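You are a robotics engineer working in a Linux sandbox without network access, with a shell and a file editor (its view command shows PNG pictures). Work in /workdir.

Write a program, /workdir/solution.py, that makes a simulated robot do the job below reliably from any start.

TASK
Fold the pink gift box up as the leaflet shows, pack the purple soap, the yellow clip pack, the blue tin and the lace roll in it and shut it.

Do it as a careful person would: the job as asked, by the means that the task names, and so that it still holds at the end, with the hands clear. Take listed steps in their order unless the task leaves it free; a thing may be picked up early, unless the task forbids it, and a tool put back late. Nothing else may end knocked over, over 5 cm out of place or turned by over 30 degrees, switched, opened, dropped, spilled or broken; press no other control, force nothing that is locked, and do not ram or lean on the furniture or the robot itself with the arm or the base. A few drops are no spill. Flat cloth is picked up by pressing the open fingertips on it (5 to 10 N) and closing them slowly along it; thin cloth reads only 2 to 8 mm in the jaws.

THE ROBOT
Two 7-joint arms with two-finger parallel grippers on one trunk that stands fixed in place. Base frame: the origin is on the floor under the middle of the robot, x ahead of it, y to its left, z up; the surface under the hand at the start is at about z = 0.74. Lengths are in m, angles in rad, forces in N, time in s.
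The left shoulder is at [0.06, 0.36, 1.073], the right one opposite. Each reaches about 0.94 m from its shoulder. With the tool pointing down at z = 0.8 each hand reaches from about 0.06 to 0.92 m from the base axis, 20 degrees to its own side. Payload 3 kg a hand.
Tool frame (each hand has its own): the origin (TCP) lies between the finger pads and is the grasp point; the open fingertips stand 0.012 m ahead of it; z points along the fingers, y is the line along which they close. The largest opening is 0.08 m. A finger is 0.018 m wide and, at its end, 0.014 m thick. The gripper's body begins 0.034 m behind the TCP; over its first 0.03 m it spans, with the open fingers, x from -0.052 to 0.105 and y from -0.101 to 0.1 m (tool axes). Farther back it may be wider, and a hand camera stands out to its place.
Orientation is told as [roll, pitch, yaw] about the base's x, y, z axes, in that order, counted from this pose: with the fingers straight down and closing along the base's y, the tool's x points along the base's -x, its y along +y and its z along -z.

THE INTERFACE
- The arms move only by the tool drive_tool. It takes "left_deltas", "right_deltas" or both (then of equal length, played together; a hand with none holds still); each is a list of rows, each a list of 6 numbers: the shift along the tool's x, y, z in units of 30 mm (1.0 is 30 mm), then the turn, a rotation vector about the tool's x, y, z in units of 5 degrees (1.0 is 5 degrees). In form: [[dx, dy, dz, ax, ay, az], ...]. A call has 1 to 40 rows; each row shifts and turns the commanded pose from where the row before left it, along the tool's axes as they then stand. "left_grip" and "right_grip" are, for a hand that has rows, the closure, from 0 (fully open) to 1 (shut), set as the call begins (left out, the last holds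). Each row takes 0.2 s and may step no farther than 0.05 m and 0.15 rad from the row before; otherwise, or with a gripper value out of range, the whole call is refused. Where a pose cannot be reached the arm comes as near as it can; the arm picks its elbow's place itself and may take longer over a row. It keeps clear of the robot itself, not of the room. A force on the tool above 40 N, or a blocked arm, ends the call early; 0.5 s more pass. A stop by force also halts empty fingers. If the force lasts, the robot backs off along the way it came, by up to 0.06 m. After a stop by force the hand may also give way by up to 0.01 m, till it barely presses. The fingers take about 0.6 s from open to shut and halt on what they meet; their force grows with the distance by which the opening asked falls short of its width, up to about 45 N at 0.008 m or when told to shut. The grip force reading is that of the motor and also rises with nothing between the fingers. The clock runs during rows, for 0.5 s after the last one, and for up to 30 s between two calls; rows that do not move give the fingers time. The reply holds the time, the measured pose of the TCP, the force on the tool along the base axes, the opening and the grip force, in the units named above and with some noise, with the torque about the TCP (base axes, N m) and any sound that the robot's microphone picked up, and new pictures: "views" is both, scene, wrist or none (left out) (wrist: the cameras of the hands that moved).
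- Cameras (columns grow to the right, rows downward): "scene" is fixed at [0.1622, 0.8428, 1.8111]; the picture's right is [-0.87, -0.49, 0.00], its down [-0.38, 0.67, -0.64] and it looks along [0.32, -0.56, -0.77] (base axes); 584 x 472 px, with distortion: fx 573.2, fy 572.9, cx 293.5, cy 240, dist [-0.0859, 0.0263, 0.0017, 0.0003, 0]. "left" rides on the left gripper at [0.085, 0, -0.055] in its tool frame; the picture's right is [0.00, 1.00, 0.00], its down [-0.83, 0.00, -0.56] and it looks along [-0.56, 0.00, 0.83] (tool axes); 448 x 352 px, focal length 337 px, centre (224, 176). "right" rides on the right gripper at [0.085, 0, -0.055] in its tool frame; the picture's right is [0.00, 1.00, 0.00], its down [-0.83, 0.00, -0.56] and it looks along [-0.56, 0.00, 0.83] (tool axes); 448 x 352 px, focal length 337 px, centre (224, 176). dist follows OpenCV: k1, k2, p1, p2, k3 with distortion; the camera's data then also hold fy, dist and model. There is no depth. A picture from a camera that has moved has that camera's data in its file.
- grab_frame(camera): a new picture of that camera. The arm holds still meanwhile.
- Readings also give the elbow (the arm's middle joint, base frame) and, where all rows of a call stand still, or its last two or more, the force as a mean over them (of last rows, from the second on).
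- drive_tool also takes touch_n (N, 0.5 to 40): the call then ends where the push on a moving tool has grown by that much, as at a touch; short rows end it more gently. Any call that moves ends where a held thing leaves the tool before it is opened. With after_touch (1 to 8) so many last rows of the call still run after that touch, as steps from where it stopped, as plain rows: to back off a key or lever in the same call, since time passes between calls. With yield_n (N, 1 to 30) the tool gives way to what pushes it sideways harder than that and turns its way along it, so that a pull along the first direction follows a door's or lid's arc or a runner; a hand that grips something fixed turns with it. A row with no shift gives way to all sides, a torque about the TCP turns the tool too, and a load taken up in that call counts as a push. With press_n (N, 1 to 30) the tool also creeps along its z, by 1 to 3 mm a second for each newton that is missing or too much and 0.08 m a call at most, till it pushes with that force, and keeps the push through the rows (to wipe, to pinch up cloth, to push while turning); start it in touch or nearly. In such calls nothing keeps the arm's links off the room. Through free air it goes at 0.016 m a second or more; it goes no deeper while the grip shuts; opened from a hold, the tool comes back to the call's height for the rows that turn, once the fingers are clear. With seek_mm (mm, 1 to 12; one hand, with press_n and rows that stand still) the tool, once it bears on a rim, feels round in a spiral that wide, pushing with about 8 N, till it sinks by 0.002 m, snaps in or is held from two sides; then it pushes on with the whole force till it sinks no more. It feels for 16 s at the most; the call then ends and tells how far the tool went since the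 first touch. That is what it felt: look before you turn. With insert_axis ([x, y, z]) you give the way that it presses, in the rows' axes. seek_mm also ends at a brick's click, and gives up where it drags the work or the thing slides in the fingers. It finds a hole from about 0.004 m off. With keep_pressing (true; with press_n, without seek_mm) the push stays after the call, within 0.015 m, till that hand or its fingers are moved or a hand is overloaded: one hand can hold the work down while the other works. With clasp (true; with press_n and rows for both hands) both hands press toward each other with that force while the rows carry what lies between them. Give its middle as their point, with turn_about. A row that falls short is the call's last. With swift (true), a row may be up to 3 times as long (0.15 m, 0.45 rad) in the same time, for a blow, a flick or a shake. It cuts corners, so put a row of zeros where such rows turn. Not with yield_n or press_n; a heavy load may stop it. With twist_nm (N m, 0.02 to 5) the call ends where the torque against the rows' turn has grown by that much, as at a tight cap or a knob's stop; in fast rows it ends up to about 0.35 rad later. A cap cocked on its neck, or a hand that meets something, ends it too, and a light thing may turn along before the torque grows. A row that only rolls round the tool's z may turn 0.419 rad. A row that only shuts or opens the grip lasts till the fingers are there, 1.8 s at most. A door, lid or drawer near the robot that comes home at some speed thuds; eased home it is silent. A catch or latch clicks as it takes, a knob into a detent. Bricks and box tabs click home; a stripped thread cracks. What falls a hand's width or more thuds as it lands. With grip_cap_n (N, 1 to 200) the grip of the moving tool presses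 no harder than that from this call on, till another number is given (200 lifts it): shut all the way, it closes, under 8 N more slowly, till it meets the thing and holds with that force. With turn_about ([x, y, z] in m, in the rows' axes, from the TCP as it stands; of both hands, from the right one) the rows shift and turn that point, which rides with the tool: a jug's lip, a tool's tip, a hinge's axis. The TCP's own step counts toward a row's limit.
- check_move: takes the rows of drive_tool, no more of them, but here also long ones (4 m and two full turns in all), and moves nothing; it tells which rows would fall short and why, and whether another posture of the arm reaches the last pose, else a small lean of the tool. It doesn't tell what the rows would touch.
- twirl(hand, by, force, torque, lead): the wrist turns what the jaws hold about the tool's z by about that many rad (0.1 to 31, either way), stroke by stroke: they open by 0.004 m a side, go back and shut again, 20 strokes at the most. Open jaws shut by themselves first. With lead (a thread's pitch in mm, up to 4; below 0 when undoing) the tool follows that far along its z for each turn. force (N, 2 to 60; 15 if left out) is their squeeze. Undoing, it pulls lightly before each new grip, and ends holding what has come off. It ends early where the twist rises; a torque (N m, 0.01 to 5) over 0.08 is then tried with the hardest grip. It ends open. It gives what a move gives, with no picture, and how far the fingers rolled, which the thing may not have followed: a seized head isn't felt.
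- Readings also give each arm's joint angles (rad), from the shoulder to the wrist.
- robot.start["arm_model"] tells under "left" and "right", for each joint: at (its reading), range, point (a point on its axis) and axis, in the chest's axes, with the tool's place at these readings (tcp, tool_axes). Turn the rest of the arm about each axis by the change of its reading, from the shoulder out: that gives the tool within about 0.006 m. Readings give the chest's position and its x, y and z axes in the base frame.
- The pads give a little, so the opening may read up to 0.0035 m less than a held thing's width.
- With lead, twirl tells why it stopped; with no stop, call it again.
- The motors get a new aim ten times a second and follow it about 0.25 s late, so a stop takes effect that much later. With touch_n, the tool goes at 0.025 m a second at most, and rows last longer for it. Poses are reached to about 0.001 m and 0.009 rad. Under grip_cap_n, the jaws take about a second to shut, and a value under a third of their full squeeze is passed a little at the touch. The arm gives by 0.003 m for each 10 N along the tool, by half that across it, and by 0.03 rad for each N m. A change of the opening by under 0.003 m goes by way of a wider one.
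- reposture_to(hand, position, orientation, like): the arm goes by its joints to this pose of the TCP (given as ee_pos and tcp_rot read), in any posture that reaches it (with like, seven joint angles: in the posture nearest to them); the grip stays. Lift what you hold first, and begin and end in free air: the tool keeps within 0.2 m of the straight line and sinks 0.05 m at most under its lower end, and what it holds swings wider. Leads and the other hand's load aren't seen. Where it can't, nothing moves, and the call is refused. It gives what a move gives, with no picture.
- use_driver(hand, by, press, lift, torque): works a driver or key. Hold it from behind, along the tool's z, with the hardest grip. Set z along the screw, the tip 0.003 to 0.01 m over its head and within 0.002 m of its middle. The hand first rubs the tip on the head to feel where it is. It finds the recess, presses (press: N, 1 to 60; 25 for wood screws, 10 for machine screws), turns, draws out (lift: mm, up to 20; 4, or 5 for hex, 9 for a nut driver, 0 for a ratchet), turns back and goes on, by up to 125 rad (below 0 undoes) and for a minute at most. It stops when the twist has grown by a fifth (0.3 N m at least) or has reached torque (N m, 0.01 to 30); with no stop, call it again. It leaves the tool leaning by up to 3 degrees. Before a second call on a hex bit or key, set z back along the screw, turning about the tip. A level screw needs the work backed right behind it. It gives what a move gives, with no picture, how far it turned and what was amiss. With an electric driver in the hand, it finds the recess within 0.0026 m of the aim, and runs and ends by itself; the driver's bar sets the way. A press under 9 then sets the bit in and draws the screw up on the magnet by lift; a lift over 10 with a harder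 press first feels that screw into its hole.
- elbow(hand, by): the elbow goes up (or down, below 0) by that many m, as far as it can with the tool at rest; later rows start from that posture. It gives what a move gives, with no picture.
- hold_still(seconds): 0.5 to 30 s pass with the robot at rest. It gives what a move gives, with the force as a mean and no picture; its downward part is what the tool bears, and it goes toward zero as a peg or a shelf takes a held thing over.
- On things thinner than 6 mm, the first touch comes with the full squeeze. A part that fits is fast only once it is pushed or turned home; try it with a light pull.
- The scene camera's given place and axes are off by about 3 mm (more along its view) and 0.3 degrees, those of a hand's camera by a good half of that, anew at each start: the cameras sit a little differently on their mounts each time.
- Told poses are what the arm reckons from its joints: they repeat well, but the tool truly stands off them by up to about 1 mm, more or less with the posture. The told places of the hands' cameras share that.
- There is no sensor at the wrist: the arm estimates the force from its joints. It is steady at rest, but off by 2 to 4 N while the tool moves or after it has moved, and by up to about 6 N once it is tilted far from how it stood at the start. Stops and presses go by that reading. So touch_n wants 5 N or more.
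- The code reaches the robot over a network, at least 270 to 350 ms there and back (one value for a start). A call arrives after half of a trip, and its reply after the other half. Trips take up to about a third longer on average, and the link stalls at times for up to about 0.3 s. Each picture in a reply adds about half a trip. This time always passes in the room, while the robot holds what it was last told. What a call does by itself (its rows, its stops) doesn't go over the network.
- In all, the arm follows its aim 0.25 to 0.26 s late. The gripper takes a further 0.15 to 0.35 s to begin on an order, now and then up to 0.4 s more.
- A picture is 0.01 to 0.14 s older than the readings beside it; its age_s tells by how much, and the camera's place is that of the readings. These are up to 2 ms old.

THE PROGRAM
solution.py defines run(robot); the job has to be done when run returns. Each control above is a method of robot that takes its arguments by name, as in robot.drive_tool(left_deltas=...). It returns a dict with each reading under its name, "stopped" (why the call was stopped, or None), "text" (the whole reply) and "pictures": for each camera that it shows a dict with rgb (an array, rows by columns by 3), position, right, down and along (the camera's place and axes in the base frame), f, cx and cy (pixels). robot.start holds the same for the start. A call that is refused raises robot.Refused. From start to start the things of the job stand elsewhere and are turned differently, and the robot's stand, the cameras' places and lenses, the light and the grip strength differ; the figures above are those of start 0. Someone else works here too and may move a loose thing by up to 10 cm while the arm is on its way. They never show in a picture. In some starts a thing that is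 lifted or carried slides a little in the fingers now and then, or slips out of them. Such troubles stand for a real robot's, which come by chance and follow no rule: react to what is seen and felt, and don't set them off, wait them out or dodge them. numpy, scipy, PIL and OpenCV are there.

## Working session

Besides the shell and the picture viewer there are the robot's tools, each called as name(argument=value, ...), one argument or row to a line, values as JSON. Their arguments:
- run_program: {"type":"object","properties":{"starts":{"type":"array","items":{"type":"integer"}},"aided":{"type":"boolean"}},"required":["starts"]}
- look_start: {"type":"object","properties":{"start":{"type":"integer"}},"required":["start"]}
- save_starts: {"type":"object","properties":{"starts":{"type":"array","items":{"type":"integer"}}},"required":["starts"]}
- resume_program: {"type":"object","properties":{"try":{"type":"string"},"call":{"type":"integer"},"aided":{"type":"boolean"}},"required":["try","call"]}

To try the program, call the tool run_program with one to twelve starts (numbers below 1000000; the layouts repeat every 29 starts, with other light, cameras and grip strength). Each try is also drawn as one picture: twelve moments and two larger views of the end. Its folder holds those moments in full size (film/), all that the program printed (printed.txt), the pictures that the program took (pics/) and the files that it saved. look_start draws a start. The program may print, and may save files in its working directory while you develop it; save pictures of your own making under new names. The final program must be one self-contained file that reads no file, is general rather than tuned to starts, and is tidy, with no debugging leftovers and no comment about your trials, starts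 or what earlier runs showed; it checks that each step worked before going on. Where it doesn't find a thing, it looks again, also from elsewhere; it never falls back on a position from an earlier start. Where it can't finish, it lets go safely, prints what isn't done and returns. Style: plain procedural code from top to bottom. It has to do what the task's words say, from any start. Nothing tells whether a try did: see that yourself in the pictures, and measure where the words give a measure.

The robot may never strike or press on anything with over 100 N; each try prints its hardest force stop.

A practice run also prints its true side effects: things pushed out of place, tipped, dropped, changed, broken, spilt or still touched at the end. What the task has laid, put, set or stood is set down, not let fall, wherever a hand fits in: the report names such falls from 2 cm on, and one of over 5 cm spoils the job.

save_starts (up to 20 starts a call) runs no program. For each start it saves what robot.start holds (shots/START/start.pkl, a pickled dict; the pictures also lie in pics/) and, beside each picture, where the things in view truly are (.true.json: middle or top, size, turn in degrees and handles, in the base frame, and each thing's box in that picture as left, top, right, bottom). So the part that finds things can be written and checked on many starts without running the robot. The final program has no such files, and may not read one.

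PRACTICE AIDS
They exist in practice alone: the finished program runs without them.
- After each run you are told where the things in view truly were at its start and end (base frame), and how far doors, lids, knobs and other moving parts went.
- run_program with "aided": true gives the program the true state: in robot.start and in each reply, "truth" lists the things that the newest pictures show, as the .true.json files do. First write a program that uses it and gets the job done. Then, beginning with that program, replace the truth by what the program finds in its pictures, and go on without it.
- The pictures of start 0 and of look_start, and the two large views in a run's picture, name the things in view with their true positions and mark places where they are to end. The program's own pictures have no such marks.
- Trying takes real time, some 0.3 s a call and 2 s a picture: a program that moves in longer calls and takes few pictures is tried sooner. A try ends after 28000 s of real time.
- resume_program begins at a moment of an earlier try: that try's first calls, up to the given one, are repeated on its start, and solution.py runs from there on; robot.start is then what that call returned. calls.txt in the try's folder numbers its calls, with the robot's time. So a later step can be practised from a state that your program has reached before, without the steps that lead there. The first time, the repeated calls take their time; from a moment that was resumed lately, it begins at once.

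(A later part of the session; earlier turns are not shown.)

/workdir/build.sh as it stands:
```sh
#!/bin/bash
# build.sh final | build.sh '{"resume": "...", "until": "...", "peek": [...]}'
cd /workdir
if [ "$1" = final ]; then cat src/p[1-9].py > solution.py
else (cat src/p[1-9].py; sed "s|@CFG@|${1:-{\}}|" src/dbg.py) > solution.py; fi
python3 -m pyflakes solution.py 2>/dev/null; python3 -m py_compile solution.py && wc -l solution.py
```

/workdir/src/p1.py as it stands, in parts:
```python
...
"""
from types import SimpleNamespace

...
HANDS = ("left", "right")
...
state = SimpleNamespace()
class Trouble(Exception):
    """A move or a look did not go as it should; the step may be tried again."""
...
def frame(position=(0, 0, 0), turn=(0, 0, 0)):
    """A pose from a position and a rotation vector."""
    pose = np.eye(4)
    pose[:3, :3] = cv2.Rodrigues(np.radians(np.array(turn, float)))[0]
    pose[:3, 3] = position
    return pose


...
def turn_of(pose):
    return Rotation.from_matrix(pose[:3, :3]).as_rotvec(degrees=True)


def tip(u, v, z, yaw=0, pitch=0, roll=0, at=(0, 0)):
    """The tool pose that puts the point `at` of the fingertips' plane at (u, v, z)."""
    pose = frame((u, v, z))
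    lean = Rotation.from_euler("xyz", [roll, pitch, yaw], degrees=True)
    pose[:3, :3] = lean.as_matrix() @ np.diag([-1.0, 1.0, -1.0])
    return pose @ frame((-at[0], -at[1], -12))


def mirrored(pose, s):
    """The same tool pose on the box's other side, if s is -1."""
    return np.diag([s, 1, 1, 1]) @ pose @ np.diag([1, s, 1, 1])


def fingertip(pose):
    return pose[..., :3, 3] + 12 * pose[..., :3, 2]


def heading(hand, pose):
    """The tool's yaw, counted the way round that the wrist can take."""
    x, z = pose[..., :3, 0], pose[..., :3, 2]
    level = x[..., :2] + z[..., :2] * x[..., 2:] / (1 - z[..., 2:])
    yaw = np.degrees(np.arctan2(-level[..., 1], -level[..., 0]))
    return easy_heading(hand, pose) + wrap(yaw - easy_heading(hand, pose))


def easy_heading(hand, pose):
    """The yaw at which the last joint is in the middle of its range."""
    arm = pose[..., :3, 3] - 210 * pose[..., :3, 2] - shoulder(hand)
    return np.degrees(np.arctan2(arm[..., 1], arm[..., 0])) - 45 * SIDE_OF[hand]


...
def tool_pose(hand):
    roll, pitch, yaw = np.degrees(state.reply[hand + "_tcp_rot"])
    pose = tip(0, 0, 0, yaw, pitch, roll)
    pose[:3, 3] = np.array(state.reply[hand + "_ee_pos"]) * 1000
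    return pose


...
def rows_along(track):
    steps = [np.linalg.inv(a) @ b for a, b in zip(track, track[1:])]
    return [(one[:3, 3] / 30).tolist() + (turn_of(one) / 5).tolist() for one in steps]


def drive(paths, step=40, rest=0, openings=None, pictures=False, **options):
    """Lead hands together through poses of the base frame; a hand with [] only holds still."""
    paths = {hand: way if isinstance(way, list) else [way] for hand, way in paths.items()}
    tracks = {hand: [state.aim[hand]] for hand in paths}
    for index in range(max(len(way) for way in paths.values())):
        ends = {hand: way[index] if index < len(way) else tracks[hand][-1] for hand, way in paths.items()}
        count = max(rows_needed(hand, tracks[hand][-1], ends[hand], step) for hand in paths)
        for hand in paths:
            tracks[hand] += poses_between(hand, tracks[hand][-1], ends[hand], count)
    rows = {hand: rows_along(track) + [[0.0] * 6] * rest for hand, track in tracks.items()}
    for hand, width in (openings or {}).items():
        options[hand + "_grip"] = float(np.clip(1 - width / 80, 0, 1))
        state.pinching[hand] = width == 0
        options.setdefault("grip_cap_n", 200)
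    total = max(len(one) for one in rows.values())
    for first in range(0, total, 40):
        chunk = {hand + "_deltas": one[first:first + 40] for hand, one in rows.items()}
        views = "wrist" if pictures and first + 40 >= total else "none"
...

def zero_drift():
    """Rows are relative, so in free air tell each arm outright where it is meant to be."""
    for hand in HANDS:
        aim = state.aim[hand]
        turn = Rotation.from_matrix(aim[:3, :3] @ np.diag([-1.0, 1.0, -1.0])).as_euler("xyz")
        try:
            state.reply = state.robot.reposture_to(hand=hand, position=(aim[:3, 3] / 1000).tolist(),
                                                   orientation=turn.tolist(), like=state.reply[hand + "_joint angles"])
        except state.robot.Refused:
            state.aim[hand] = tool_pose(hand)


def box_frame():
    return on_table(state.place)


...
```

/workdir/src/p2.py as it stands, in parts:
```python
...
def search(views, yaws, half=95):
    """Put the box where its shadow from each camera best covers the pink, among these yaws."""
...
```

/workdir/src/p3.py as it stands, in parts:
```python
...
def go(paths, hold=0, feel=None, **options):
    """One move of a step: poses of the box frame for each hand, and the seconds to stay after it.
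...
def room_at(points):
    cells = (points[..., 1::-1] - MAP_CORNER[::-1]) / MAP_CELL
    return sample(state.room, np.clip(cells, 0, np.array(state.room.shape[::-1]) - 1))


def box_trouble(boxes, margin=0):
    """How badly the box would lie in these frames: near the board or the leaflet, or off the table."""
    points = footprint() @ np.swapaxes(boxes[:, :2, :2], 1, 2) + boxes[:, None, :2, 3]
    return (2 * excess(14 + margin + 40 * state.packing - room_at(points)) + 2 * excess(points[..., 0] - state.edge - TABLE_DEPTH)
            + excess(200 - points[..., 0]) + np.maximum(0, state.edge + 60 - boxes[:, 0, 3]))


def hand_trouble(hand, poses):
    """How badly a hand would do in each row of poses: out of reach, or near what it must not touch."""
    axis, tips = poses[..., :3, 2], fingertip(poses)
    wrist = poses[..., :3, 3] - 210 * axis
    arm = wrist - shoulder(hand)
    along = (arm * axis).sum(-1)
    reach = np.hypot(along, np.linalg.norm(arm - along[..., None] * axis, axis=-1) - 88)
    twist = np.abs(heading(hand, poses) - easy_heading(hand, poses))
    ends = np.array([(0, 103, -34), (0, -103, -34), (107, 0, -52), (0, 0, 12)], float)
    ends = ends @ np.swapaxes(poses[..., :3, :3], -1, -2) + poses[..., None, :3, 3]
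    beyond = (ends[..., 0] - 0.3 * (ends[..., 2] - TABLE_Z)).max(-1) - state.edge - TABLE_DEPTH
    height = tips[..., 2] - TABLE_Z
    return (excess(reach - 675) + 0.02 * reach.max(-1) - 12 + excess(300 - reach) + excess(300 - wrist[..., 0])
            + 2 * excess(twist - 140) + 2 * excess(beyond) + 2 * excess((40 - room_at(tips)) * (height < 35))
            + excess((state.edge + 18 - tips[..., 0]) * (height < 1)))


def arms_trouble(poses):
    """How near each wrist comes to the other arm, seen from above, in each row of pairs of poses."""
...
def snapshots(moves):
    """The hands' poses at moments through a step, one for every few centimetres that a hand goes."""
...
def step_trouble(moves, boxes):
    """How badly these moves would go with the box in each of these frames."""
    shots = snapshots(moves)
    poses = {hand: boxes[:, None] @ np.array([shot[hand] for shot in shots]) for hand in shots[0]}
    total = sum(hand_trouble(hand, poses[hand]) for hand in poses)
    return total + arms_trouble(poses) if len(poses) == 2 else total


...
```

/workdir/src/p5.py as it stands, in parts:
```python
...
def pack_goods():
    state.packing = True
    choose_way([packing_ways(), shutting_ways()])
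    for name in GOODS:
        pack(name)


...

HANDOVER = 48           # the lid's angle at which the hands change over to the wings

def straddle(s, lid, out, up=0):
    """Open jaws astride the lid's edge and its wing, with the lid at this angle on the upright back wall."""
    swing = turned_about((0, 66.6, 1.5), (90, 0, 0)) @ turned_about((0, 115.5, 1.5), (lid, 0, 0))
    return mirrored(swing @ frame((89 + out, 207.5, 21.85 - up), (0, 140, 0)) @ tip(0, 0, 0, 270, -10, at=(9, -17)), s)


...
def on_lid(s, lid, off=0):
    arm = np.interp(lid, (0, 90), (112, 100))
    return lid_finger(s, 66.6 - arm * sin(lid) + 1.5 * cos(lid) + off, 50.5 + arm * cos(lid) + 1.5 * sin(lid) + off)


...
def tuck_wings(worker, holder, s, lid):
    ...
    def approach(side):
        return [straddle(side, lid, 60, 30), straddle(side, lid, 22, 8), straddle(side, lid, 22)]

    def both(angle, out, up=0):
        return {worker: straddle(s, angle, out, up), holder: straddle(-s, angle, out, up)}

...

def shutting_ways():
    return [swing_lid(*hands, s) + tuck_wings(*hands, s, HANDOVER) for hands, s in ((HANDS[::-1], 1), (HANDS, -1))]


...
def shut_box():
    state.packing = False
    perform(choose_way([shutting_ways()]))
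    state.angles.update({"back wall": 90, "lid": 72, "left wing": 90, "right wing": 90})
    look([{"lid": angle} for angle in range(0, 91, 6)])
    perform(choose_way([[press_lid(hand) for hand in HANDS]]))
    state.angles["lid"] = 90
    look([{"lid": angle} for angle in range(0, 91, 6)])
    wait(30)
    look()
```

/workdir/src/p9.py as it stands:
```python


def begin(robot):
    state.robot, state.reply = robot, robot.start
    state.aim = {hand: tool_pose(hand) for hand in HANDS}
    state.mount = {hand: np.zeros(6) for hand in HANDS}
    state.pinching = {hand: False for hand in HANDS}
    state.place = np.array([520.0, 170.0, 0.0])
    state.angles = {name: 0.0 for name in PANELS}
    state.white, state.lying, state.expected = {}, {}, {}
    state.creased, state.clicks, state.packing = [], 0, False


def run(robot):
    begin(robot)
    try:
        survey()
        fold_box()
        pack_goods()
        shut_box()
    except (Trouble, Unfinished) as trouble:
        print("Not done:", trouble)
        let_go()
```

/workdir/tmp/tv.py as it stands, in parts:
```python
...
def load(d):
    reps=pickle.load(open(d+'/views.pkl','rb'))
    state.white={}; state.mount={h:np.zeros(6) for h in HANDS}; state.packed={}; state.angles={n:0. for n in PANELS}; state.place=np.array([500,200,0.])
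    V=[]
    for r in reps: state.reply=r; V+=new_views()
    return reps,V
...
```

resume_program(
  try="070_start13",
  call=334,
  aided=true,
)

```text
start 13: the program ran to its end; ended at 1050 s after 39 calls; force stops 0; side effects: none; picture: runs/071_start13/film.png
truly, at the start (base frame, m): pink gift box middle [0.5, 0.16, 0.741], turned -20.0 degrees; purple soap middle [0.545, -0.148, 0.757], turned 14.0 degrees; pink gift box inside top [0.501, 0.162, 0.743], turned -20.0 degrees; yellow clip pack middle [0.627, -0.128, 0.756], turned 14.0 degrees; blue tin middle [0.649, -0.216, 0.757], turned 14.0 degrees; lace roll middle [0.567, -0.237, 0.757], turned 14.0 degrees; board of goods middle [0.597, -0.18, 0.744], turned 14.0 degrees; pink gift box right side middle [0.61, 0.121, 0.741], turned to 0.0 degrees (shut 90.0, open 0.0); pink gift box back wall middle [0.531, 0.246, 0.741], turned to -0.0 degrees (shut 90.0, open 0.0); pink gift box front wall middle [0.469, 0.074, 0.741], turned to -0.0 degrees (shut 90.0, open 0.0); pink gift box right back ear middle [0.64, 0.207, 0.741], turned to 0.0 degrees (shut 90.0, open 0.0); pink gift box wall top middle [0.46, 0.048, 0.741], turned to -0.0 degrees (shut 90.0, open 0.0); pink gift box right front ear middle [0.578, 0.034, 0.741], turned to -0.0 degrees (shut 90.0, open 0.0); pink gift box left side middle [0.391, 0.199, 0.741], turned to -0.0 degrees (shut 90.0, open 0.0); pink gift box inner wall middle [0.451, 0.022, 0.741], turned to -0.0 degrees (shut 90.0, open 0.0); pink gift box left back ear middle [0.421, 0.285, 0.741], turned to 0.0 degrees (shut 90.0, open 0.0)
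truly, at the end (base frame, m): pink gift box middle [0.506, 0.103, 0.741], turned -72.0 degrees; purple soap middle [0.516, 0.1, 0.752], turned -71.0 degrees; yellow clip pack middle [0.531, 0.046, 0.751], turned -71.0 degrees; blue tin middle [0.467, 0.148, 0.752], turned 27.0 degrees; lace roll middle [0.517, 0.165, 0.752], turned 25.0 degrees; pink gift box left lid wing middle [0.482, 0.188, 0.812], turned to 86.5 degrees (shut 90.0, open 0.0); pink gift box right lid wing middle [0.536, 0.02, 0.812], turned to 87.7 degrees (shut 90.0, open 0.0); pink gift box lid flap middle [0.466, 0.09, 0.842], turned to 102.7 degrees (shut 90.0, open 0.0); pink gift box lid middle [0.521, 0.108, 0.826], turned to 55.7 degrees (shut 90.0, open 0.0); pink gift box left side middle [0.478, 0.19, 0.766], turned to 88.7 degrees (shut 90.0, open 0.0); pink gift box right side middle [0.534, 0.016, 0.766], turned to 89.9 degrees (shut 90.0, open 0.0); pink gift box left back ear middle [0.546, 0.184, 0.767], turned to 89.9 degrees (shut 90.0, open 0.0); pink gift box right back ear middle [0.586, 0.061, 0.766], turned to 89.8 degrees (shut 90.0, open 0.0); pink gift box wall top middle [0.445, 0.083, 0.791], turned to 82.0 degrees (shut 90.0, open 0.0); pink gift box right front ear middle [0.464, 0.024, 0.766], turned to 89.6 degrees (shut 90.0, open 0.0); pink gift box back wall middle [0.569, 0.123, 0.766], turned to 89.6 degrees (shut 90.0, open 0.0)
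truly, parts that move: pink gift box right side turns from 90 (shut) to 0 (open) degrees: 0 at the start, 0 to 90.2 on the way, 89.9 at the end; pink gift box back wall turns from 90 (shut) to 0 (open) degrees: -0 at the start, -0 to 90.5 on the way, 89.6 at the end; pink gift box front wall turns from 90 (shut) to 0 (open) degrees: -0 at the start, -0 to 89.5 on the way, 89.5 at the end; pink gift box right back ear turns from 90 (shut) to 0 (open) degrees: 0 at the start, 0 to 90 on the way, 89.8 at the end; pink gift box wall top turns from 90 (shut) to 0 (open) degrees: -0 at the start, -0 to 82 on the way, 82 at the end; pink gift box right front ear turns from 90 (shut) to 0 (open) degrees: -0 at the start, -0 to 89.6 on the way, 89.6 at the end; pink gift box left side turns from 90 (shut) to 0 (open) degrees: -0 at the start, -0 to 89.7 on the way, 88.7 at the end; pink gift box inner wall turns from 90 (shut) to 0 (open) degrees: -0 at the start, -0 to 97.2 on the way, 97 at the end
shut (call 334, real 240)
Not done: stopped in row 7 (left hand): the held thing left the tool; the commanded pose is now the measured one
```

```bash
cd /workdir && sed -n '/^shut/,$p' $(ls -d runs/*/ | tail -1)log.txt | cut -c1-230 | tail -32
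```

```text
shut (call 334, real 240)
335 CHECK 1.2s 25 every row is in reach
338 t=987 l[-34.9 239.4 200.2] F[ 1  0 -2] o4 r[  0.4 -56.9  95.9] F[0 0 0] o50
339 t=989 r[ -0.5 -58.   64. ] F[1 1 1] o50 | BW=34 LF=103 box[-0.7  0.8] -0
341 t=992 r[ -0.1 -56.8  58. ] F[ 3  0 10] o50 | BW=34 LF=103 box[-0.7  0.8] -0
343 t=994 l[-35.2 239.2  73.9] F[ 2 -1  0] o4 | LF=103 LW=51 box[-0.7  0.8] -0
345 t=1003 l[-34.9  -1.4 122.7] F[0 1 1] o4 | L=48 LF=103 RW=40 LW=50 box[-0.7  0.8] -0
347 t=1012 l[-34.8  -1.4 122.7] F[0 1 0] o4 r[ -0.3 -56.7  58. ] F[ 2  0 12] o50
348 t=1014 r[ -0.5 -57.4  65.5] F[0 2 2] o50 | L=47 LF=103 RW=40 LW=50 box[-0.7  0.8] -0
350 t=1016 r[  60.4 -120.2  109.8] F[-1  2  2] o50 | BW=90 L=47 LF=103 RW=40 LW=50 box[-0.1 -0.5] 1
352 t=1018 r[200.2 -80.8 149.9] F[ 1  2 -1] o34 | BW=90 L=46 LF=103 RW=40 LW=50 box[-0.8 -2.4] 1
354 t=1022 r[ 99.2  -0.6 100.4] F[-4  2  0] o34 | BW=90 L=45 LF=103 RW=42 LW=50 box[-1.2 -6.5] 1
356 t=1024 l[-35.4  23.4 147.1] F[2 1 2] o4 | BW=90 L=45 LF=103 RW=41 LW=50 box[-1.2 -6.5] 1
358 t=1031 l[-219.5    0.1  179.2] F[-1  0  0] o34 | BW=90 L=40 LF=103 RW=41 LW=50 box[-3.6 -9.9] -1
360 t=1035 l[-98.7  -0.9  99.2] F[2 1 2] o34 | BW=90 L=40 LF=103 RW=41 LW=50 box[ -3.6 -18.4] -1
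362 t=1037 l[-86.9   5.1 106.5] F[0 1 2] o34 r[ 87.7   5.  107.6] F[1 2 1] o34 | BW=86 L=37 LF=103 RW=53 LW=66 box[ -1.2 -23.5] -1
364 t=1039 l[-74.6   8.3 109. ] F[-4  2  3] o34 r[ 74.9   6.2 108.9] F[3 1 0] o34 | BW=82 L=37 LF=103 RW=80 LW=107 box[ -4.8 -27.5] -1
366 t=1041 l[-65.4   7.8 108.3] F[-5  2  2] o35 r[ 65.7   7.  108.7] F[5 2 1] o34 | BW=81 L=37 LF=103 RW=109 LW=131 box[ -5.2 -28.5] -0
368 t=1043 l[-65.1  -2.8  94.9] F[-2 -1  4] o35 r[64.4 -4.4 95.3] F[2 2 0] o34 | BW=80 L=54 LF=103 RW=109 LW=132 box[ -5.8 -27.2] -1
370 t=1046 l[-74.6 -15.1  69.2] F[1 1 0] o34 r[ 75.4 -16.4  67.5] F[-1  2  2] o34 STOP stopped in row 7 (left hand): the held thing left the tool; the commanded pose is now the measured one | L=68 LF=103 RW=88 LW=119 box[ -9.6 -20
372 t=1049 l[-103.6  -11.8  189.4] F[2 0 0] o34 r[104.6 -13.7 190. ] F[-2  2  2] o34 | BW=90 L=56 LF=103 RW=88 LW=86 box[-11.6 -22.9] -2
```

```bash
cd /workdir && python3 - <<'E'
s=open('/workdir/src/p1.py').read()
a=s.index('    rows = {hand: rows_along(track) + [[0.0] * 6] * rest'); b=s.index('def zero_drift')
s=s[:a]+'''    left = {hand: track[1:] + track[-1:] * rest for hand, track in tracks.items()}
    for hand, width in (openings or {}).items():
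        options[hand + "_grip"] = float(np.clip(1 - width / 80, 0, 1))
        state.pinching[hand] = width == 0
        options.setdefault("grip_cap_n", 200)
    while count := len(left[hand]):
        rows = {hand + "_deltas": rows_along([state.aim[hand]] + way[:40]) for hand, way in left.items()}
        try:
            state.reply = state.robot.drive_tool(views="wrist" if pictures and count <= 40 else "none", **rows, **options)
        except state.robot.Refused as refusal:
            raise Trouble(f"a move was refused: {refusal}")
        state.clicks += sum(line.count("click") for line in state.reply["text"].splitlines() if "heard" in line)
        trouble = state.reply["stopped"] or ("out of reach" in state.reply["text"] and "an arm fell short")
        for hand, way in left.items():
            state.aim[hand] = way[:40][-1]
            miss = np.linalg.inv(state.aim[hand]) @ tool_pose(hand)
            if np.linalg.norm(miss[:3, 3]) > 16 or np.linalg.norm(turn_of(miss)) > 5:
                trouble = trouble or f"the {hand} arm fell short"
        played = 40
        if trouble:
            state.aim = {hand: tool_pose(hand) for hand in HANDS}
            loose = re.search(r"row (\\d+) \\((left|right) hand\\): the held thing left", trouble)
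            if not loose or state.pinching[loose[2]]:
                raise Trouble(trouble)
            played = max(1, int(loose[1]) - 1)      # card has slid out of jaws that only guided it
        left = {hand: way[played:] for hand, way in left.items()}


'''+s[b:]
s=s.replace("from types import SimpleNamespace","import re\nfrom types import SimpleNamespace")
s=s.replace("    while count := len(left[hand]):\n","    while count := max(map(len, left.values())):\n").replace("    left = {hand: track[1:]","    ahead = {hand: track[1:]").replace("left.values()","ahead.values()").replace("in left.items()","in ahead.items()").replace("        left = {hand: way[played:]","        ahead = {hand: way[played:]")
open('/workdir/src/p1.py','w').write(s)

s=open('/workdir/src/p5.py').read()
s=s.replace("HANDOVER = 48 ","HANDOVER = 54 ").replace("207.5, 21.85 - up","220, 21.85 - up")
a=s.index('    def both(angle, out, up=0):'); b=s.index('def shutting_ways')
s=s[:a]+'''    def both(*stages):
        """Each stage: the lid's angle, how far the jaws are out and up, and how far the box is drawn forward."""
        return {hand: [frame((0, -drawn, 0)) @ straddle(side, angle, out, up) for angle, out, up, drawn in stages]
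                for hand, side in ((worker, s), (holder, -s))}

    squeeze = [(50, 17, 0, 3), (45, 13, 0, 4), (41, 9, 0, 5), (37, 2, 0, 6), (37, -6, 0, 7), (37, -14, 0, 9), (38, -14, 0, 16)]
    sink = [(a, np.interp(a, (54, 66), (-14, -2)), 0, 16 + (min(a, 62) - 38) / 2) for a in range(41, 78, 3)]
    return [go({holder: approach(-s)}, step=15),
            go({worker: on_lid(s, lid, 25)}, step=6),
            go({worker: [mirrored(tip(200, 60, 200, 180), s), mirrored(tip(220, 0, 180, 90), s)]}, openings={worker: 34}),
            go({worker: approach(s)}, step=15),
            go(both(*squeeze, *sink), step=9, hold=3),
            go(both((77, 6, 0, 28), (77, 12, 10, 28)), step=4), go(both((77, 60, 50, 28)), step=12)]


'''+s[b:]
open('/workdir/src/p5.py','w').write(s)
E
./build.sh '{"resume":"/workdir/runs/070_start13/ck_334.pkl","peek":["shut"],"show":["back wall","lid","flap","left wing","right wing"],"tries":2}'
cat > tmp/last.sh <<'E'
#!/bin/bash
# last.sh PATTERN [lines] : log of the newest run from that step on
sed -n "/^$1/,\$p" $(ls -d /workdir/runs/*/ | tail -1)log.txt | cut -c1-${3:-220} | tail -${2:-40}
E
chmod +x tmp/last.sh
```

```text
1687 solution.py
```

resume_program(
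  try="070_start13",
  call=334,
  aided=true,
)

```text
start 13: the program ran to its end; ended at 990 s after 6 calls; force stops 0; side effects: none; picture: runs/072_start13/film.png
truly, at the start (base frame, m): pink gift box middle [0.5, 0.16, 0.741], turned -20.0 degrees; purple soap middle [0.545, -0.148, 0.757], turned 14.0 degrees; pink gift box inside top [0.501, 0.162, 0.743], turned -20.0 degrees; yellow clip pack middle [0.627, -0.128, 0.756], turned 14.0 degrees; blue tin middle [0.649, -0.216, 0.757], turned 14.0 degrees; lace roll middle [0.567, -0.237, 0.757], turned 14.0 degrees; board of goods middle [0.597, -0.18, 0.744], turned 14.0 degrees; pink gift box right side middle [0.61, 0.121, 0.741], turned to 0.0 degrees (shut 90.0, open 0.0); pink gift box back wall middle [0.531, 0.246, 0.741], turned to -0.0 degrees (shut 90.0, open 0.0); pink gift box front wall middle [0.469, 0.074, 0.741], turned to -0.0 degrees (shut 90.0, open 0.0); pink gift box right back ear middle [0.64, 0.207, 0.741], turned to 0.0 degrees (shut 90.0, open 0.0); pink gift box wall top middle [0.46, 0.048, 0.741], turned to -0.0 degrees (shut 90.0, open 0.0); pink gift box right front ear middle [0.578, 0.034, 0.741], turned to -0.0 degrees (shut 90.0, open 0.0); pink gift box left side middle [0.391, 0.199, 0.741], turned to -0.0 degrees (shut 90.0, open 0.0); pink gift box inner wall middle [0.451, 0.022, 0.741], turned to -0.0 degrees (shut 90.0, open 0.0); pink gift box left back ear middle [0.421, 0.285, 0.741], turned to 0.0 degrees (shut 90.0, open 0.0)
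truly, at the end (base frame, m): pink gift box middle [0.532, 0.101, 0.741], turned -70.0 degrees; purple soap middle [0.541, 0.099, 0.752], turned -69.0 degrees; pink gift box inside top [0.534, 0.101, 0.743], turned -70.0 degrees; yellow clip pack middle [0.558, 0.046, 0.751], turned -70.0 degrees; blue tin middle [0.494, 0.146, 0.752], turned 29.0 degrees; lace roll middle [0.538, 0.163, 0.752], turned 28.0 degrees; pink gift box left side middle [0.5, 0.187, 0.766], turned to 89.5 degrees (shut 90.0, open 0.0); pink gift box wall top middle [0.472, 0.079, 0.791], turned to 81.9 degrees (shut 90.0, open 0.0); pink gift box left front ear middle [0.451, 0.137, 0.766], turned to 89.6 degrees (shut 90.0, open 0.0); pink gift box left back ear middle [0.569, 0.183, 0.766], turned to 89.9 degrees (shut 90.0, open 0.0); pink gift box left lid wing middle [0.64, 0.246, 0.818], turned to 51.3 degrees (shut 90.0, open 0.0); pink gift box inner wall middle [0.476, 0.08, 0.767], turned to 97.1 degrees (shut 90.0, open 0.0); pink gift box front wall middle [0.469, 0.077, 0.766], turned to 89.5 degrees (shut 90.0, open 0.0); pink gift box back wall middle [0.613, 0.131, 0.755], turned to 34.5 degrees (shut 90.0, open 0.0); pink gift box lid middle [0.68, 0.156, 0.805], turned to 0.4 degrees (shut 90.0, open 0.0); pink gift box lid flap middle [0.713, 0.168, 0.853], turned to 102.8 degrees (shut 90.0, open 0.0)
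truly, parts that move: pink gift box right side turns from 90 (shut) to 0 (open) degrees: 0 at the start, 0 to 90.2 on the way, 90.2 at the end; pink gift box back wall turns from 90 (shut) to 0 (open) degrees: -0 at the start, -0 to 34.5 on the way, 34.5 at the end; pink gift box front wall turns from 90 (shut) to 0 (open) degrees: -0 at the start, -0 to 89.5 on the way, 89.5 at the end; pink gift box right back ear turns from 90 (shut) to 0 (open) degrees: 0 at the start, 0 to 88.7 on the way, 88.7 at the end; pink gift box wall top turns from 90 (shut) to 0 (open) degrees: -0 at the start, -0 to 81.9 on the way, 81.9 at the end; pink gift box right front ear turns from 90 (shut) to 0 (open) degrees: -0 at the start, -0 to -0 on the way, -0 at the end; pink gift box left side turns from 90 (shut) to 0 (open) degrees: -0 at the start, -0 to 89.5 on the way, 89.5 at the end; pink gift box inner wall turns from 90 (shut) to 0 (open) degrees: -0 at the start, -0 to 97.1 on the way, 97.1 at the end
shut (call 334, real 11)
  carry [578.  60. -70.]
Not done: the box is not where it was
```

```bash
cd /workdir && tmp/last.sh shut 30
```

```text
shut (call 334, real 11)
335 CHECK 1.1s 25 every row is in reach
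  carry [578.  60. -70.]
338 t=986 l[-90.6   0.   90.3] F[ 1  1 -1] o40 r[ 326.  -209.   259.9] F[1 1 0] o80
339 t=989 l[-90.3  -0.4 190.8] F[1 2 0] o40 | BW=34 LF=103 LW=51 box[-0.7  0.8] -0
```

```bash
cd /workdir && python3 - <<'E'
s=open('/workdir/src/p3.py').read()
s=s.replace("14 + margin + 40 * state.packing - room_at(points)","state.margin + margin - room_at(points)")
open('/workdir/src/p3.py','w').write(s)
s=open('/workdir/src/p5.py').read()
s=s.replace("    state.packing = True\n","    state.packing, state.margin = True, 54\n").replace("    state.packing = False\n","    state.margin = 0\n")
open('/workdir/src/p5.py','w').write(s)
s=open('/workdir/src/p9.py').read()
s=s.replace("state.creased, state.clicks, state.packing = [], 0, False","state.creased, state.clicks, state.packing, state.margin = [], 0, False, 14")
open('/workdir/src/p9.py','w').write(s)
E
cat > tmp/tt.py <<'E'
import pickle
exec(''.join(open(f'/workdir/src/p{k}.py').read() for k in (1,2,3,4,5)))
np.set_printoptions(precision=0,suppress=True,linewidth=200)
vars(state).update(pickle.load(open('/workdir/runs/070_start13/ck_334.pkl','rb'))['state']); state.margin=0
print(state.edge,state.place)
for w in shutting_ways():
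    print('total',step_trouble(w,box_frame()[None]))
    for sh in snapshots(w):
        P={h:(box_frame()@sh[h])[None,None] for h in HANDS}
        print(*[f"{h[0]} {fingertip(sh[h])} t={hand_trouble(h,P[h])[0]:.0f} wr={(P[h][0,0,:3,3]-210*P[h][0,0,:3,2])} tw={(heading(h,P[h])-easy_heading(h,P[h]))[0,0]:.0f}" for h in HANDS], arms_trouble(P))
E
python3 tmp/tt.py | tail -24
```

```text
l [-137.  -45.  113.] t=37 wr=[ 392.  344. 1024.] tw=76 r [137. -45. 113.] t=-3 wr=[ 586. -176. 1024.] tw=-52 [0.]
total [46.]
l [-35. 239. 200.] t=0 wr=[ 743.  216. 1162.] tw=-103 r [  0. -57.  96.] t=-4 wr=[ 344.   30. 1006.] tw=-79 [0.]
l [-35. 239. 200.] t=0 wr=[ 743.  216. 1162.] tw=-103 r [  0. -57.  54.] t=-3 wr=[344.  30. 964.] tw=-79 [0.]
l [-35. 239.  74.] t=0 wr=[ 743.  216. 1036.] tw=-103 r [  0. -57.  54.] t=-3 wr=[344.  30. 964.] tw=-79 [0.]
l [-35. 198.  98.] t=-0 wr=[ 705.  202. 1060.] tw=-101 r [  0. -57.  54.] t=-3 wr=[344.  30. 964.] tw=-79 [0.]
l [-35. 162. 131.] t=-1 wr=[ 671.  189. 1093.] tw=-99 r [  0. -57.  54.] t=-3 wr=[344.  30. 964.] tw=-79 [0.]
l [-35. 119. 154.] t=-2 wr=[ 631.  174. 1116.] tw=-97 r [  0. -57.  54.] t=-3 wr=[344.  30. 964.] tw=-79 [0.]
l [-35.  83. 164.] t=-2 wr=[ 597.  162. 1126.] tw=-94 r [  0. -57.  54.] t=-3 wr=[344.  30. 964.] tw=-79 [0.]
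l [-35.  43. 155.] t=-3 wr=[ 560.  148. 1117.] tw=-92 r [  0. -57.  54.] t=-3 wr=[344.  30. 964.] tw=-79 [0.]
l [-35.   6. 131.] t=-3 wr=[ 524.  135. 1093.] tw=-89 r [  0. -57.  54.] t=-3 wr=[344.  30. 964.] tw=-79 [0.]
l [-35.  -8. 113.] t=-4 wr=[ 511.  130. 1075.] tw=-88 r [  0. -57.  54.] t=-3 wr=[344.  30. 964.] tw=-79 [1.]
l [-35.  -8. 113.] t=-4 wr=[ 511.  130. 1075.] tw=-88 r [  60. -120.  110.] t=-5 wr=[ 369.  -24. 1059.] tw=-72 [0.]
l [-35.  -8. 113.] t=-4 wr=[ 511.  130. 1075.] tw=-88 r [200. -80. 150.] t=-3 wr=[ 526. -115. 1112.] tw=-52 [0.]
l [-35.  -8. 113.] t=-4 wr=[ 511.  130. 1075.] tw=-88 r [137.   2. 124.] t=-0 wr=[ 693. -136. 1022.] tw=-61 [0.]
l [-35.  -8. 113.] t=-4 wr=[ 511.  130. 1075.] tw=-88 r [ 99. -11. 106.] t=-0 wr=[ 668. -105. 1005.] tw=-64 [0.]
l [-200.   60.  200.] t=-4 wr=[ 518.  308. 1162.] tw=-18 r [ 99. -16. 100.] t=-1 wr=[ 663. -106.  998.] tw=-64 [0.]
l [-220.    0.  180.] t=-6 wr=[ 455.  306. 1142.] tw=73 r [ 99. -16. 100.] t=-1 wr=[ 663. -106.  998.] tw=-64 [0.]
l [-137.    2.  124.] t=-5 wr=[ 500.  384. 1022.] tw=79 r [ 99. -16. 100.] t=-1 wr=[ 663. -106.  998.] tw=-64 [0.]
l [-99. -11. 106.] t=-5 wr=[ 501.  344. 1005.] tw=84 r [ 99. -16. 100.] t=-1 wr=[ 663. -106.  998.] tw=-64 [0.]
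l [-63.  -7. 122.] t=-4 wr=[558. 327. 993.] tw=92 r [ 63.  -7. 122.] t=1 wr=[700. -54. 993.] tw=-73 [0.]
l [-65. -42.  97.] t=-5 wr=[478. 299. 997.] tw=90 r [ 65. -42.  97.] t=-1 wr=[621. -86. 997.] tw=-66 [0.]
l [-75. -56.  64.] t=-1 wr=[404. 282. 976.] tw=86 r [ 75. -56.  64.] t=-3 wr=[ 554. -122.  976.] tw=-59 [0.]
l [-137.  -45.  113.] t=37 wr=[ 392.  344. 1024.] tw=76 r [137. -45. 113.] t=-3 wr=[ 586. -176. 1024.] tw=-52 [0.]
```

```bash
cd /workdir && sed -i 's/excess(300 - reach)/excess(260 - reach)/' src/p3.py && sed -i 's/(77, 60, 50, 28)/(77, 40, 50, 28)/' src/p5.py && ./build.sh '{"resume":"/workdir/runs/070_start13/ck_334.pkl","peek":["shut"],"show":["back wall","lid","flap","left wing","right wing"],"tries":2}'
```

```text
1687 solution.py
```

resume_program(
  try="070_start13",
  call=334,
  aided=true,
)

```text
start 13: the program ran to its end; ended at 1123 s after 51 calls; force stops 0; side effects: none; picture: runs/073_start13/film.png
truly, at the start (base frame, m): pink gift box middle [0.5, 0.16, 0.741], turned -20.0 degrees; purple soap middle [0.545, -0.148, 0.757], turned 14.0 degrees; pink gift box inside top [0.501, 0.162, 0.743], turned -20.0 degrees; yellow clip pack middle [0.627, -0.128, 0.756], turned 14.0 degrees; blue tin middle [0.649, -0.216, 0.757], turned 14.0 degrees; lace roll middle [0.567, -0.237, 0.757], turned 14.0 degrees; board of goods middle [0.597, -0.18, 0.744], turned 14.0 degrees; pink gift box right side middle [0.61, 0.121, 0.741], turned to 0.0 degrees (shut 90.0, open 0.0); pink gift box back wall middle [0.531, 0.246, 0.741], turned to -0.0 degrees (shut 90.0, open 0.0); pink gift box front wall middle [0.469, 0.074, 0.741], turned to -0.0 degrees (shut 90.0, open 0.0); pink gift box right back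 ear middle [0.64, 0.207, 0.741], turned to 0.0 degrees (shut 90.0, open 0.0); pink gift box wall top middle [0.46, 0.048, 0.741], turned to -0.0 degrees (shut 90.0, open 0.0); pink gift box right front ear middle [0.578, 0.034, 0.741], turned to -0.0 degrees (shut 90.0, open 0.0); pink gift box left side middle [0.391, 0.199, 0.741], turned to -0.0 degrees (shut 90.0, open 0.0); pink gift box inner wall middle [0.451, 0.022, 0.741], turned to -0.0 degrees (shut 90.0, open 0.0); pink gift box left back ear middle [0.421, 0.285, 0.741], turned to 0.0 degrees (shut 90.0, open 0.0)
truly, at the end (base frame, m): pink gift box middle [0.492, 0.104, 0.741], turned -70.0 degrees; pink gift box left lid wing middle [0.465, 0.187, 0.77], turned to 87.8 degrees (shut 90.0, open 0.0); pink gift box right lid wing middle [0.526, 0.023, 0.77], turned to 87.9 degrees (shut 90.0, open 0.0); pink gift box left side middle [0.46, 0.19, 0.766], turned to 89.5 degrees (shut 90.0, open 0.0); pink gift box right side middle [0.524, 0.018, 0.766], turned to 89.9 degrees (shut 90.0, open 0.0); pink gift box left back ear middle [0.529, 0.186, 0.766], turned to 90.9 degrees (shut 90.0, open 0.0); pink gift box right front ear middle [0.455, 0.023, 0.766], turned to 89.6 degrees (shut 90.0, open 0.0); pink gift box wall top middle [0.433, 0.082, 0.791], turned to 82.0 degrees (shut 90.0, open 0.0); pink gift box lid middle [0.498, 0.106, 0.789], turned to 92.9 degrees (shut 90.0, open 0.0); pink gift box inner wall middle [0.436, 0.083, 0.767], turned to 97.1 degrees (shut 90.0, open 0.0); pink gift box back wall middle [0.555, 0.127, 0.766], turned to 88.8 degrees (shut 90.0, open 0.0); pink gift box lid flap middle [0.444, 0.086, 0.767], turned to 99.9 degrees (shut 90.0, open 0.0); pink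 gift box front wall middle [0.43, 0.081, 0.766], turned to 89.5 degrees (shut 90.0, open 0.0); board of goods middle [0.597, -0.18, 0.744], turned 14.0 degrees
truly, parts that move: pink gift box right side turns from 90 (shut) to 0 (open) degrees: 0 at the start, 0 to 90.2 on the way, 89.9 at the end; pink gift box back wall turns from 90 (shut) to 0 (open) degrees: -0 at the start, -0 to 90.5 on the way, 88.8 at the end; pink gift box front wall turns from 90 (shut) to 0 (open) degrees: -0 at the start, -0 to 89.5 on the way, 89.5 at the end; pink gift box right back ear turns from 90 (shut) to 0 (open) degrees: 0 at the start, 0 to 90 on the way, 90 at the end; pink gift box wall top turns from 90 (shut) to 0 (open) degrees: -0 at the start, -0 to 82 on the way, 82 at the end; pink gift box right front ear turns from 90 (shut) to 0 (open) degrees: -0 at the start, -0 to 89.6 on the way, 89.6 at the end; pink gift box left side turns from 90 (shut) to 0 (open) degrees: -0 at the start, -0 to 89.5 on the way, 89.5 at the end; pink gift box inner wall turns from 90 (shut) to 0 (open) degrees: -0 at the start, -0 to 97.1 on the way, 97.1 at the end
shut (call 334, real 3)
  look v69 c369 t=1056 at[491,103,-70] mm=0.000 err[-0.4,-0.3,0.2] WT=67/82 IW=68/97 BW=89/88 L=67/67 LF=104/103 RW=89/88 LW=89/87
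  look v71 c383 t=1089 at[492,103,-70] mm=0.000 err[0.2,-0.8,0.3] WT=67/82 IW=68/97 BW=88/89 L=94/93 LF=104/100 RW=89/88 LW=89/88
  look v72 c385 t=1123 at[492,103,-70] mm=0.000 err[0.1,-0.7,0.3] WT=68/82 IW=69/97 BW=88/89 L=94/93 LF=104/100 RW=89/88 LW=89/88
```

```bash
cd /workdir && tmp/last.sh shut 32 250
```

```text
335 CHECK 0.7s 25 every row is in reach
338 t=987 l[-35.1 239.2 200. ] F[ 1  0 -2] o4 r[  0.1 -57.6  95.6] F[0 1 0] o50
339 t=989 r[ -0.  -57.   63.1] F[1 1 0] o50 | BW=34 LF=103 box[-0.7  0.8] -0
341 t=992 r[  0.1 -56.8  58.2] F[ 3  0 11] o50 | BW=34 LF=103 box[-0.7  0.8] -0
343 t=994 l[-34.9 239.5  74.3] F[2 1 0] o4 | LF=103 LW=51 box[-0.7  0.8] -0
345 t=1003 l[-35.   -8.2 113.7] F[1 1 4] o4 | L=54 LF=103 RW=38 LW=38 box[-0.7  0.8] -0
347 t=1013 l[-35.4  -7.8 113.6] F[1 1 2] o4 r[ -0.3 -56.8  58.2] F[ 2 -1 12] o50
348 t=1014 r[ -0.5 -57.2  65.6] F[0 1 2] o50 | L=54 LF=103 RW=38 LW=38 box[-0.7  0.8] -0
350 t=1016 r[  60.  -120.3  110.1] F[0 3 1] o50 | BW=90 L=53 LF=103 RW=38 LW=39 box[-0.4 -1.4] 1
352 t=1018 r[200.4 -81.  150.4] F[-2  1  1] o34 | BW=90 L=52 LF=103 RW=38 LW=40 box[-1.1 -3.3] 1
354 t=1022 r[ 98.7 -15.9 100.9] F[-2  3  2] o34 | L=52 LF=103 RW=42 LW=41 box[-1.8 -5.2] 1
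356 t=1025 l[-36.3  13.  135.3] F[-3 -9 -2] o4 | BW=90 L=48 LF=103 RW=42 LW=41 box[-2.8 -4.8] 1
358 t=1031 l[-220.    -0.   179.1] F[-1  1  0] o34 | BW=90 L=47 LF=103 RW=41 LW=41 box[-9.2 -7.8] -2
360 t=1035 l[-99.  -14.3 100.9] F[-1  1  8] o34 | L=49 LF=103 RW=41 LW=47 box[ -3.3 -12.1] -0
362 t=1040 l[-74.4 -55.8  66.3] F[ 3  3 12] o33 r[ 74.4 -56.8  65.4] F[0 2 4] o34 | L=74 LF=103 RW=88 LW=119 box[ -8.7 -37.8] -1
364 t=1045 l[-74.5 -56.   66.1] F[ 4  2 12] o33 r[ 74.4 -56.8  65.2] F[-1  2  4] o34
365 t=1046 l[-89.4 -54.1  72.4] F[2 1 0] o35 r[ 88.8 -55.1  73.7] F[-1  3  0] o34 | L=70 LF=103 RW=88 LW=111 box[-21.  -36.5] -0
367 t=1049 l[-116.1  -45.1  111. ] F[1 0 0] o34 r[116.5 -45.1 112.7] F[-1  2  3] o34 | L=67 LF=103 RW=88 LW=87 box[-16.9 -36.9] -0
369 t=1056 l[-159.1   58.7  219.6] F[1 1 0] o80 r[159.4 -60.7 220.1] F[-1  1 -1] o80
  look v69 c369 t=1056 at[491,103,-70] mm=0.000 err[-0.4,-0.3,0.2] WT=67/82 IW=68/97 BW=89/88 L=67/67 LF=104/103 RW=89/88 LW=89/87
370 CHECK 0.8s 9 every row is in reach
373 t=1066 l[ -0.  -25.1 140.5] F[1 1 0] o4 r[ 323.9 -162.2  260. ] F[-2  0 -1] o80
374 t=1068 l[  0.2 -24.8  95.2] F[1 0 0] o4 | BW=88 L=69 LF=103 RW=88 LW=87 box[-0.1  0.5] -0
376 t=1072 l[  0.7 -25.4  50.1] F[1 1 3] o4 | BW=89 L=93 LF=100 RW=88 LW=88 box[-0.7  1.8] -0
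378 t=1080 l[  0.7 -25.4  49.7] F[3 1 2] o4 r[ 323.9 -162.3  260.1] F[-1  1  0] o80
379 t=1081 l[  0.  -25.4  59.8] F[ 2 -1  0] o4 | BW=89 L=93 LF=100 RW=88 LW=88 box[-0.7  1.8] -0
381 t=1083 l[ -0.5 -25.7  99.2] F[1 1 0] o4 | BW=89 L=93 LF=100 RW=88 LW=88 box[-0.7  1.8] -0
383 t=1089 l[-159.4   57.9  219.4] F[1 0 0] o80 r[159.8 -58.5 220.2] F[1 1 0] o80
  look v71 c383 t=1089 at[492,103,-70] mm=0.000 err[0.2,-0.8,0.3] WT=67/82 IW=68/97 BW=88/89 L=94/93 LF=104/100 RW=89/88 LW=89/88
384 t=1120 l[-159.3   56.6  219.4] F[1 0 1] o80 r[159.5 -60.5 220.2] F[0 1 0] o80
385 t=1123 l[-159.7   59.1  219.4] F[0 2 0] o80 r[159.2 -58.  220.3] F[0 1 1] o80
  look v72 c385 t=1123 at[492,103,-70] mm=0.000 err[0.1,-0.7,0.3] WT=68/82 IW=69/97 BW=88/89 L=94/93 LF=104/100 RW=89/88 LW=89/88
```

```bash
cd /workdir
python3 - <<'E'
import pickle
for f in ('068_start13/ck_233','070_start13/ck_243','070_start13/ck_334'):
    a=pickle.load(open(f'/workdir/runs/{f}.pkl','rb'))['state']['angles']; print(f,{k:round(v) for k,v in a.items() if 'wing' in k or k in('lid','back wall')})
E
grep -A14 '^back wall' runs/068_start13/log.txt | cut -c1-200
```

```text
068_start13/ck_233 {'back wall': 35, 'lid': 0, 'right wing': 40, 'left wing': 48}
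070_start13/ck_243 {'back wall': 33, 'lid': 3, 'right wing': 41, 'left wing': 48}
070_start13/ck_334 {'back wall': 33, 'lid': 2, 'right wing': 39, 'left wing': 50}
back wall (call 211, real 95)
212 CHECK 0.8s 13 every row is in reach
  carry [482.  40. -50.]
215 t=625 l[-92.4  -0.   90.4] F[ 0  0 -1] o40 r[ 297.6 -201.5  260. ] F[ 1  2 -1] o80
216 t=627 l[-92.2  -0.2  28.3] F[2 0 0] o40
217 t=629 l[-92.2  -0.2  28.3] F[1 0 0] o3
218 t=634 l[-104.1    4.1   28.1] F[0 0 1] o3
219 t=636 l[-91.6   0.1  28.1] F[ 0  0 -1] o30
220 t=637 l[-92.4  -0.   79.8] F[0 0 0] o30
221 t=643 l[-128.2  194.9  220.2] F[ 0  1 -1] o80 r[131.8 -23.8 219.2] F[-1  1 -2] o80
  look v35 c221 t=643 at[483,40,-50] mm=0.000 err[-0.1,-0.8,0.2] WT=66/82 IW=69/97 BW=-1
222 CHECK 0.9s 13 every row is in reach
225 t=652 l[-99.7 217.6  79.3] F[ 3 -1  1] o60 r[ 91.1 -66.2  79.8] F[ 3  1 -1] o40
226 t=654 l[-99.  186.9  22.1] F[2 1 1] o60 r[ 91.6 -29.9  27.8] F[-1 -1  1] o40
227 t=656 l[-81.6 183.2  29.3] F[10 -9 17] o3 r[ 90.2 -27.   28.4] F[-5  9  0] o3
```

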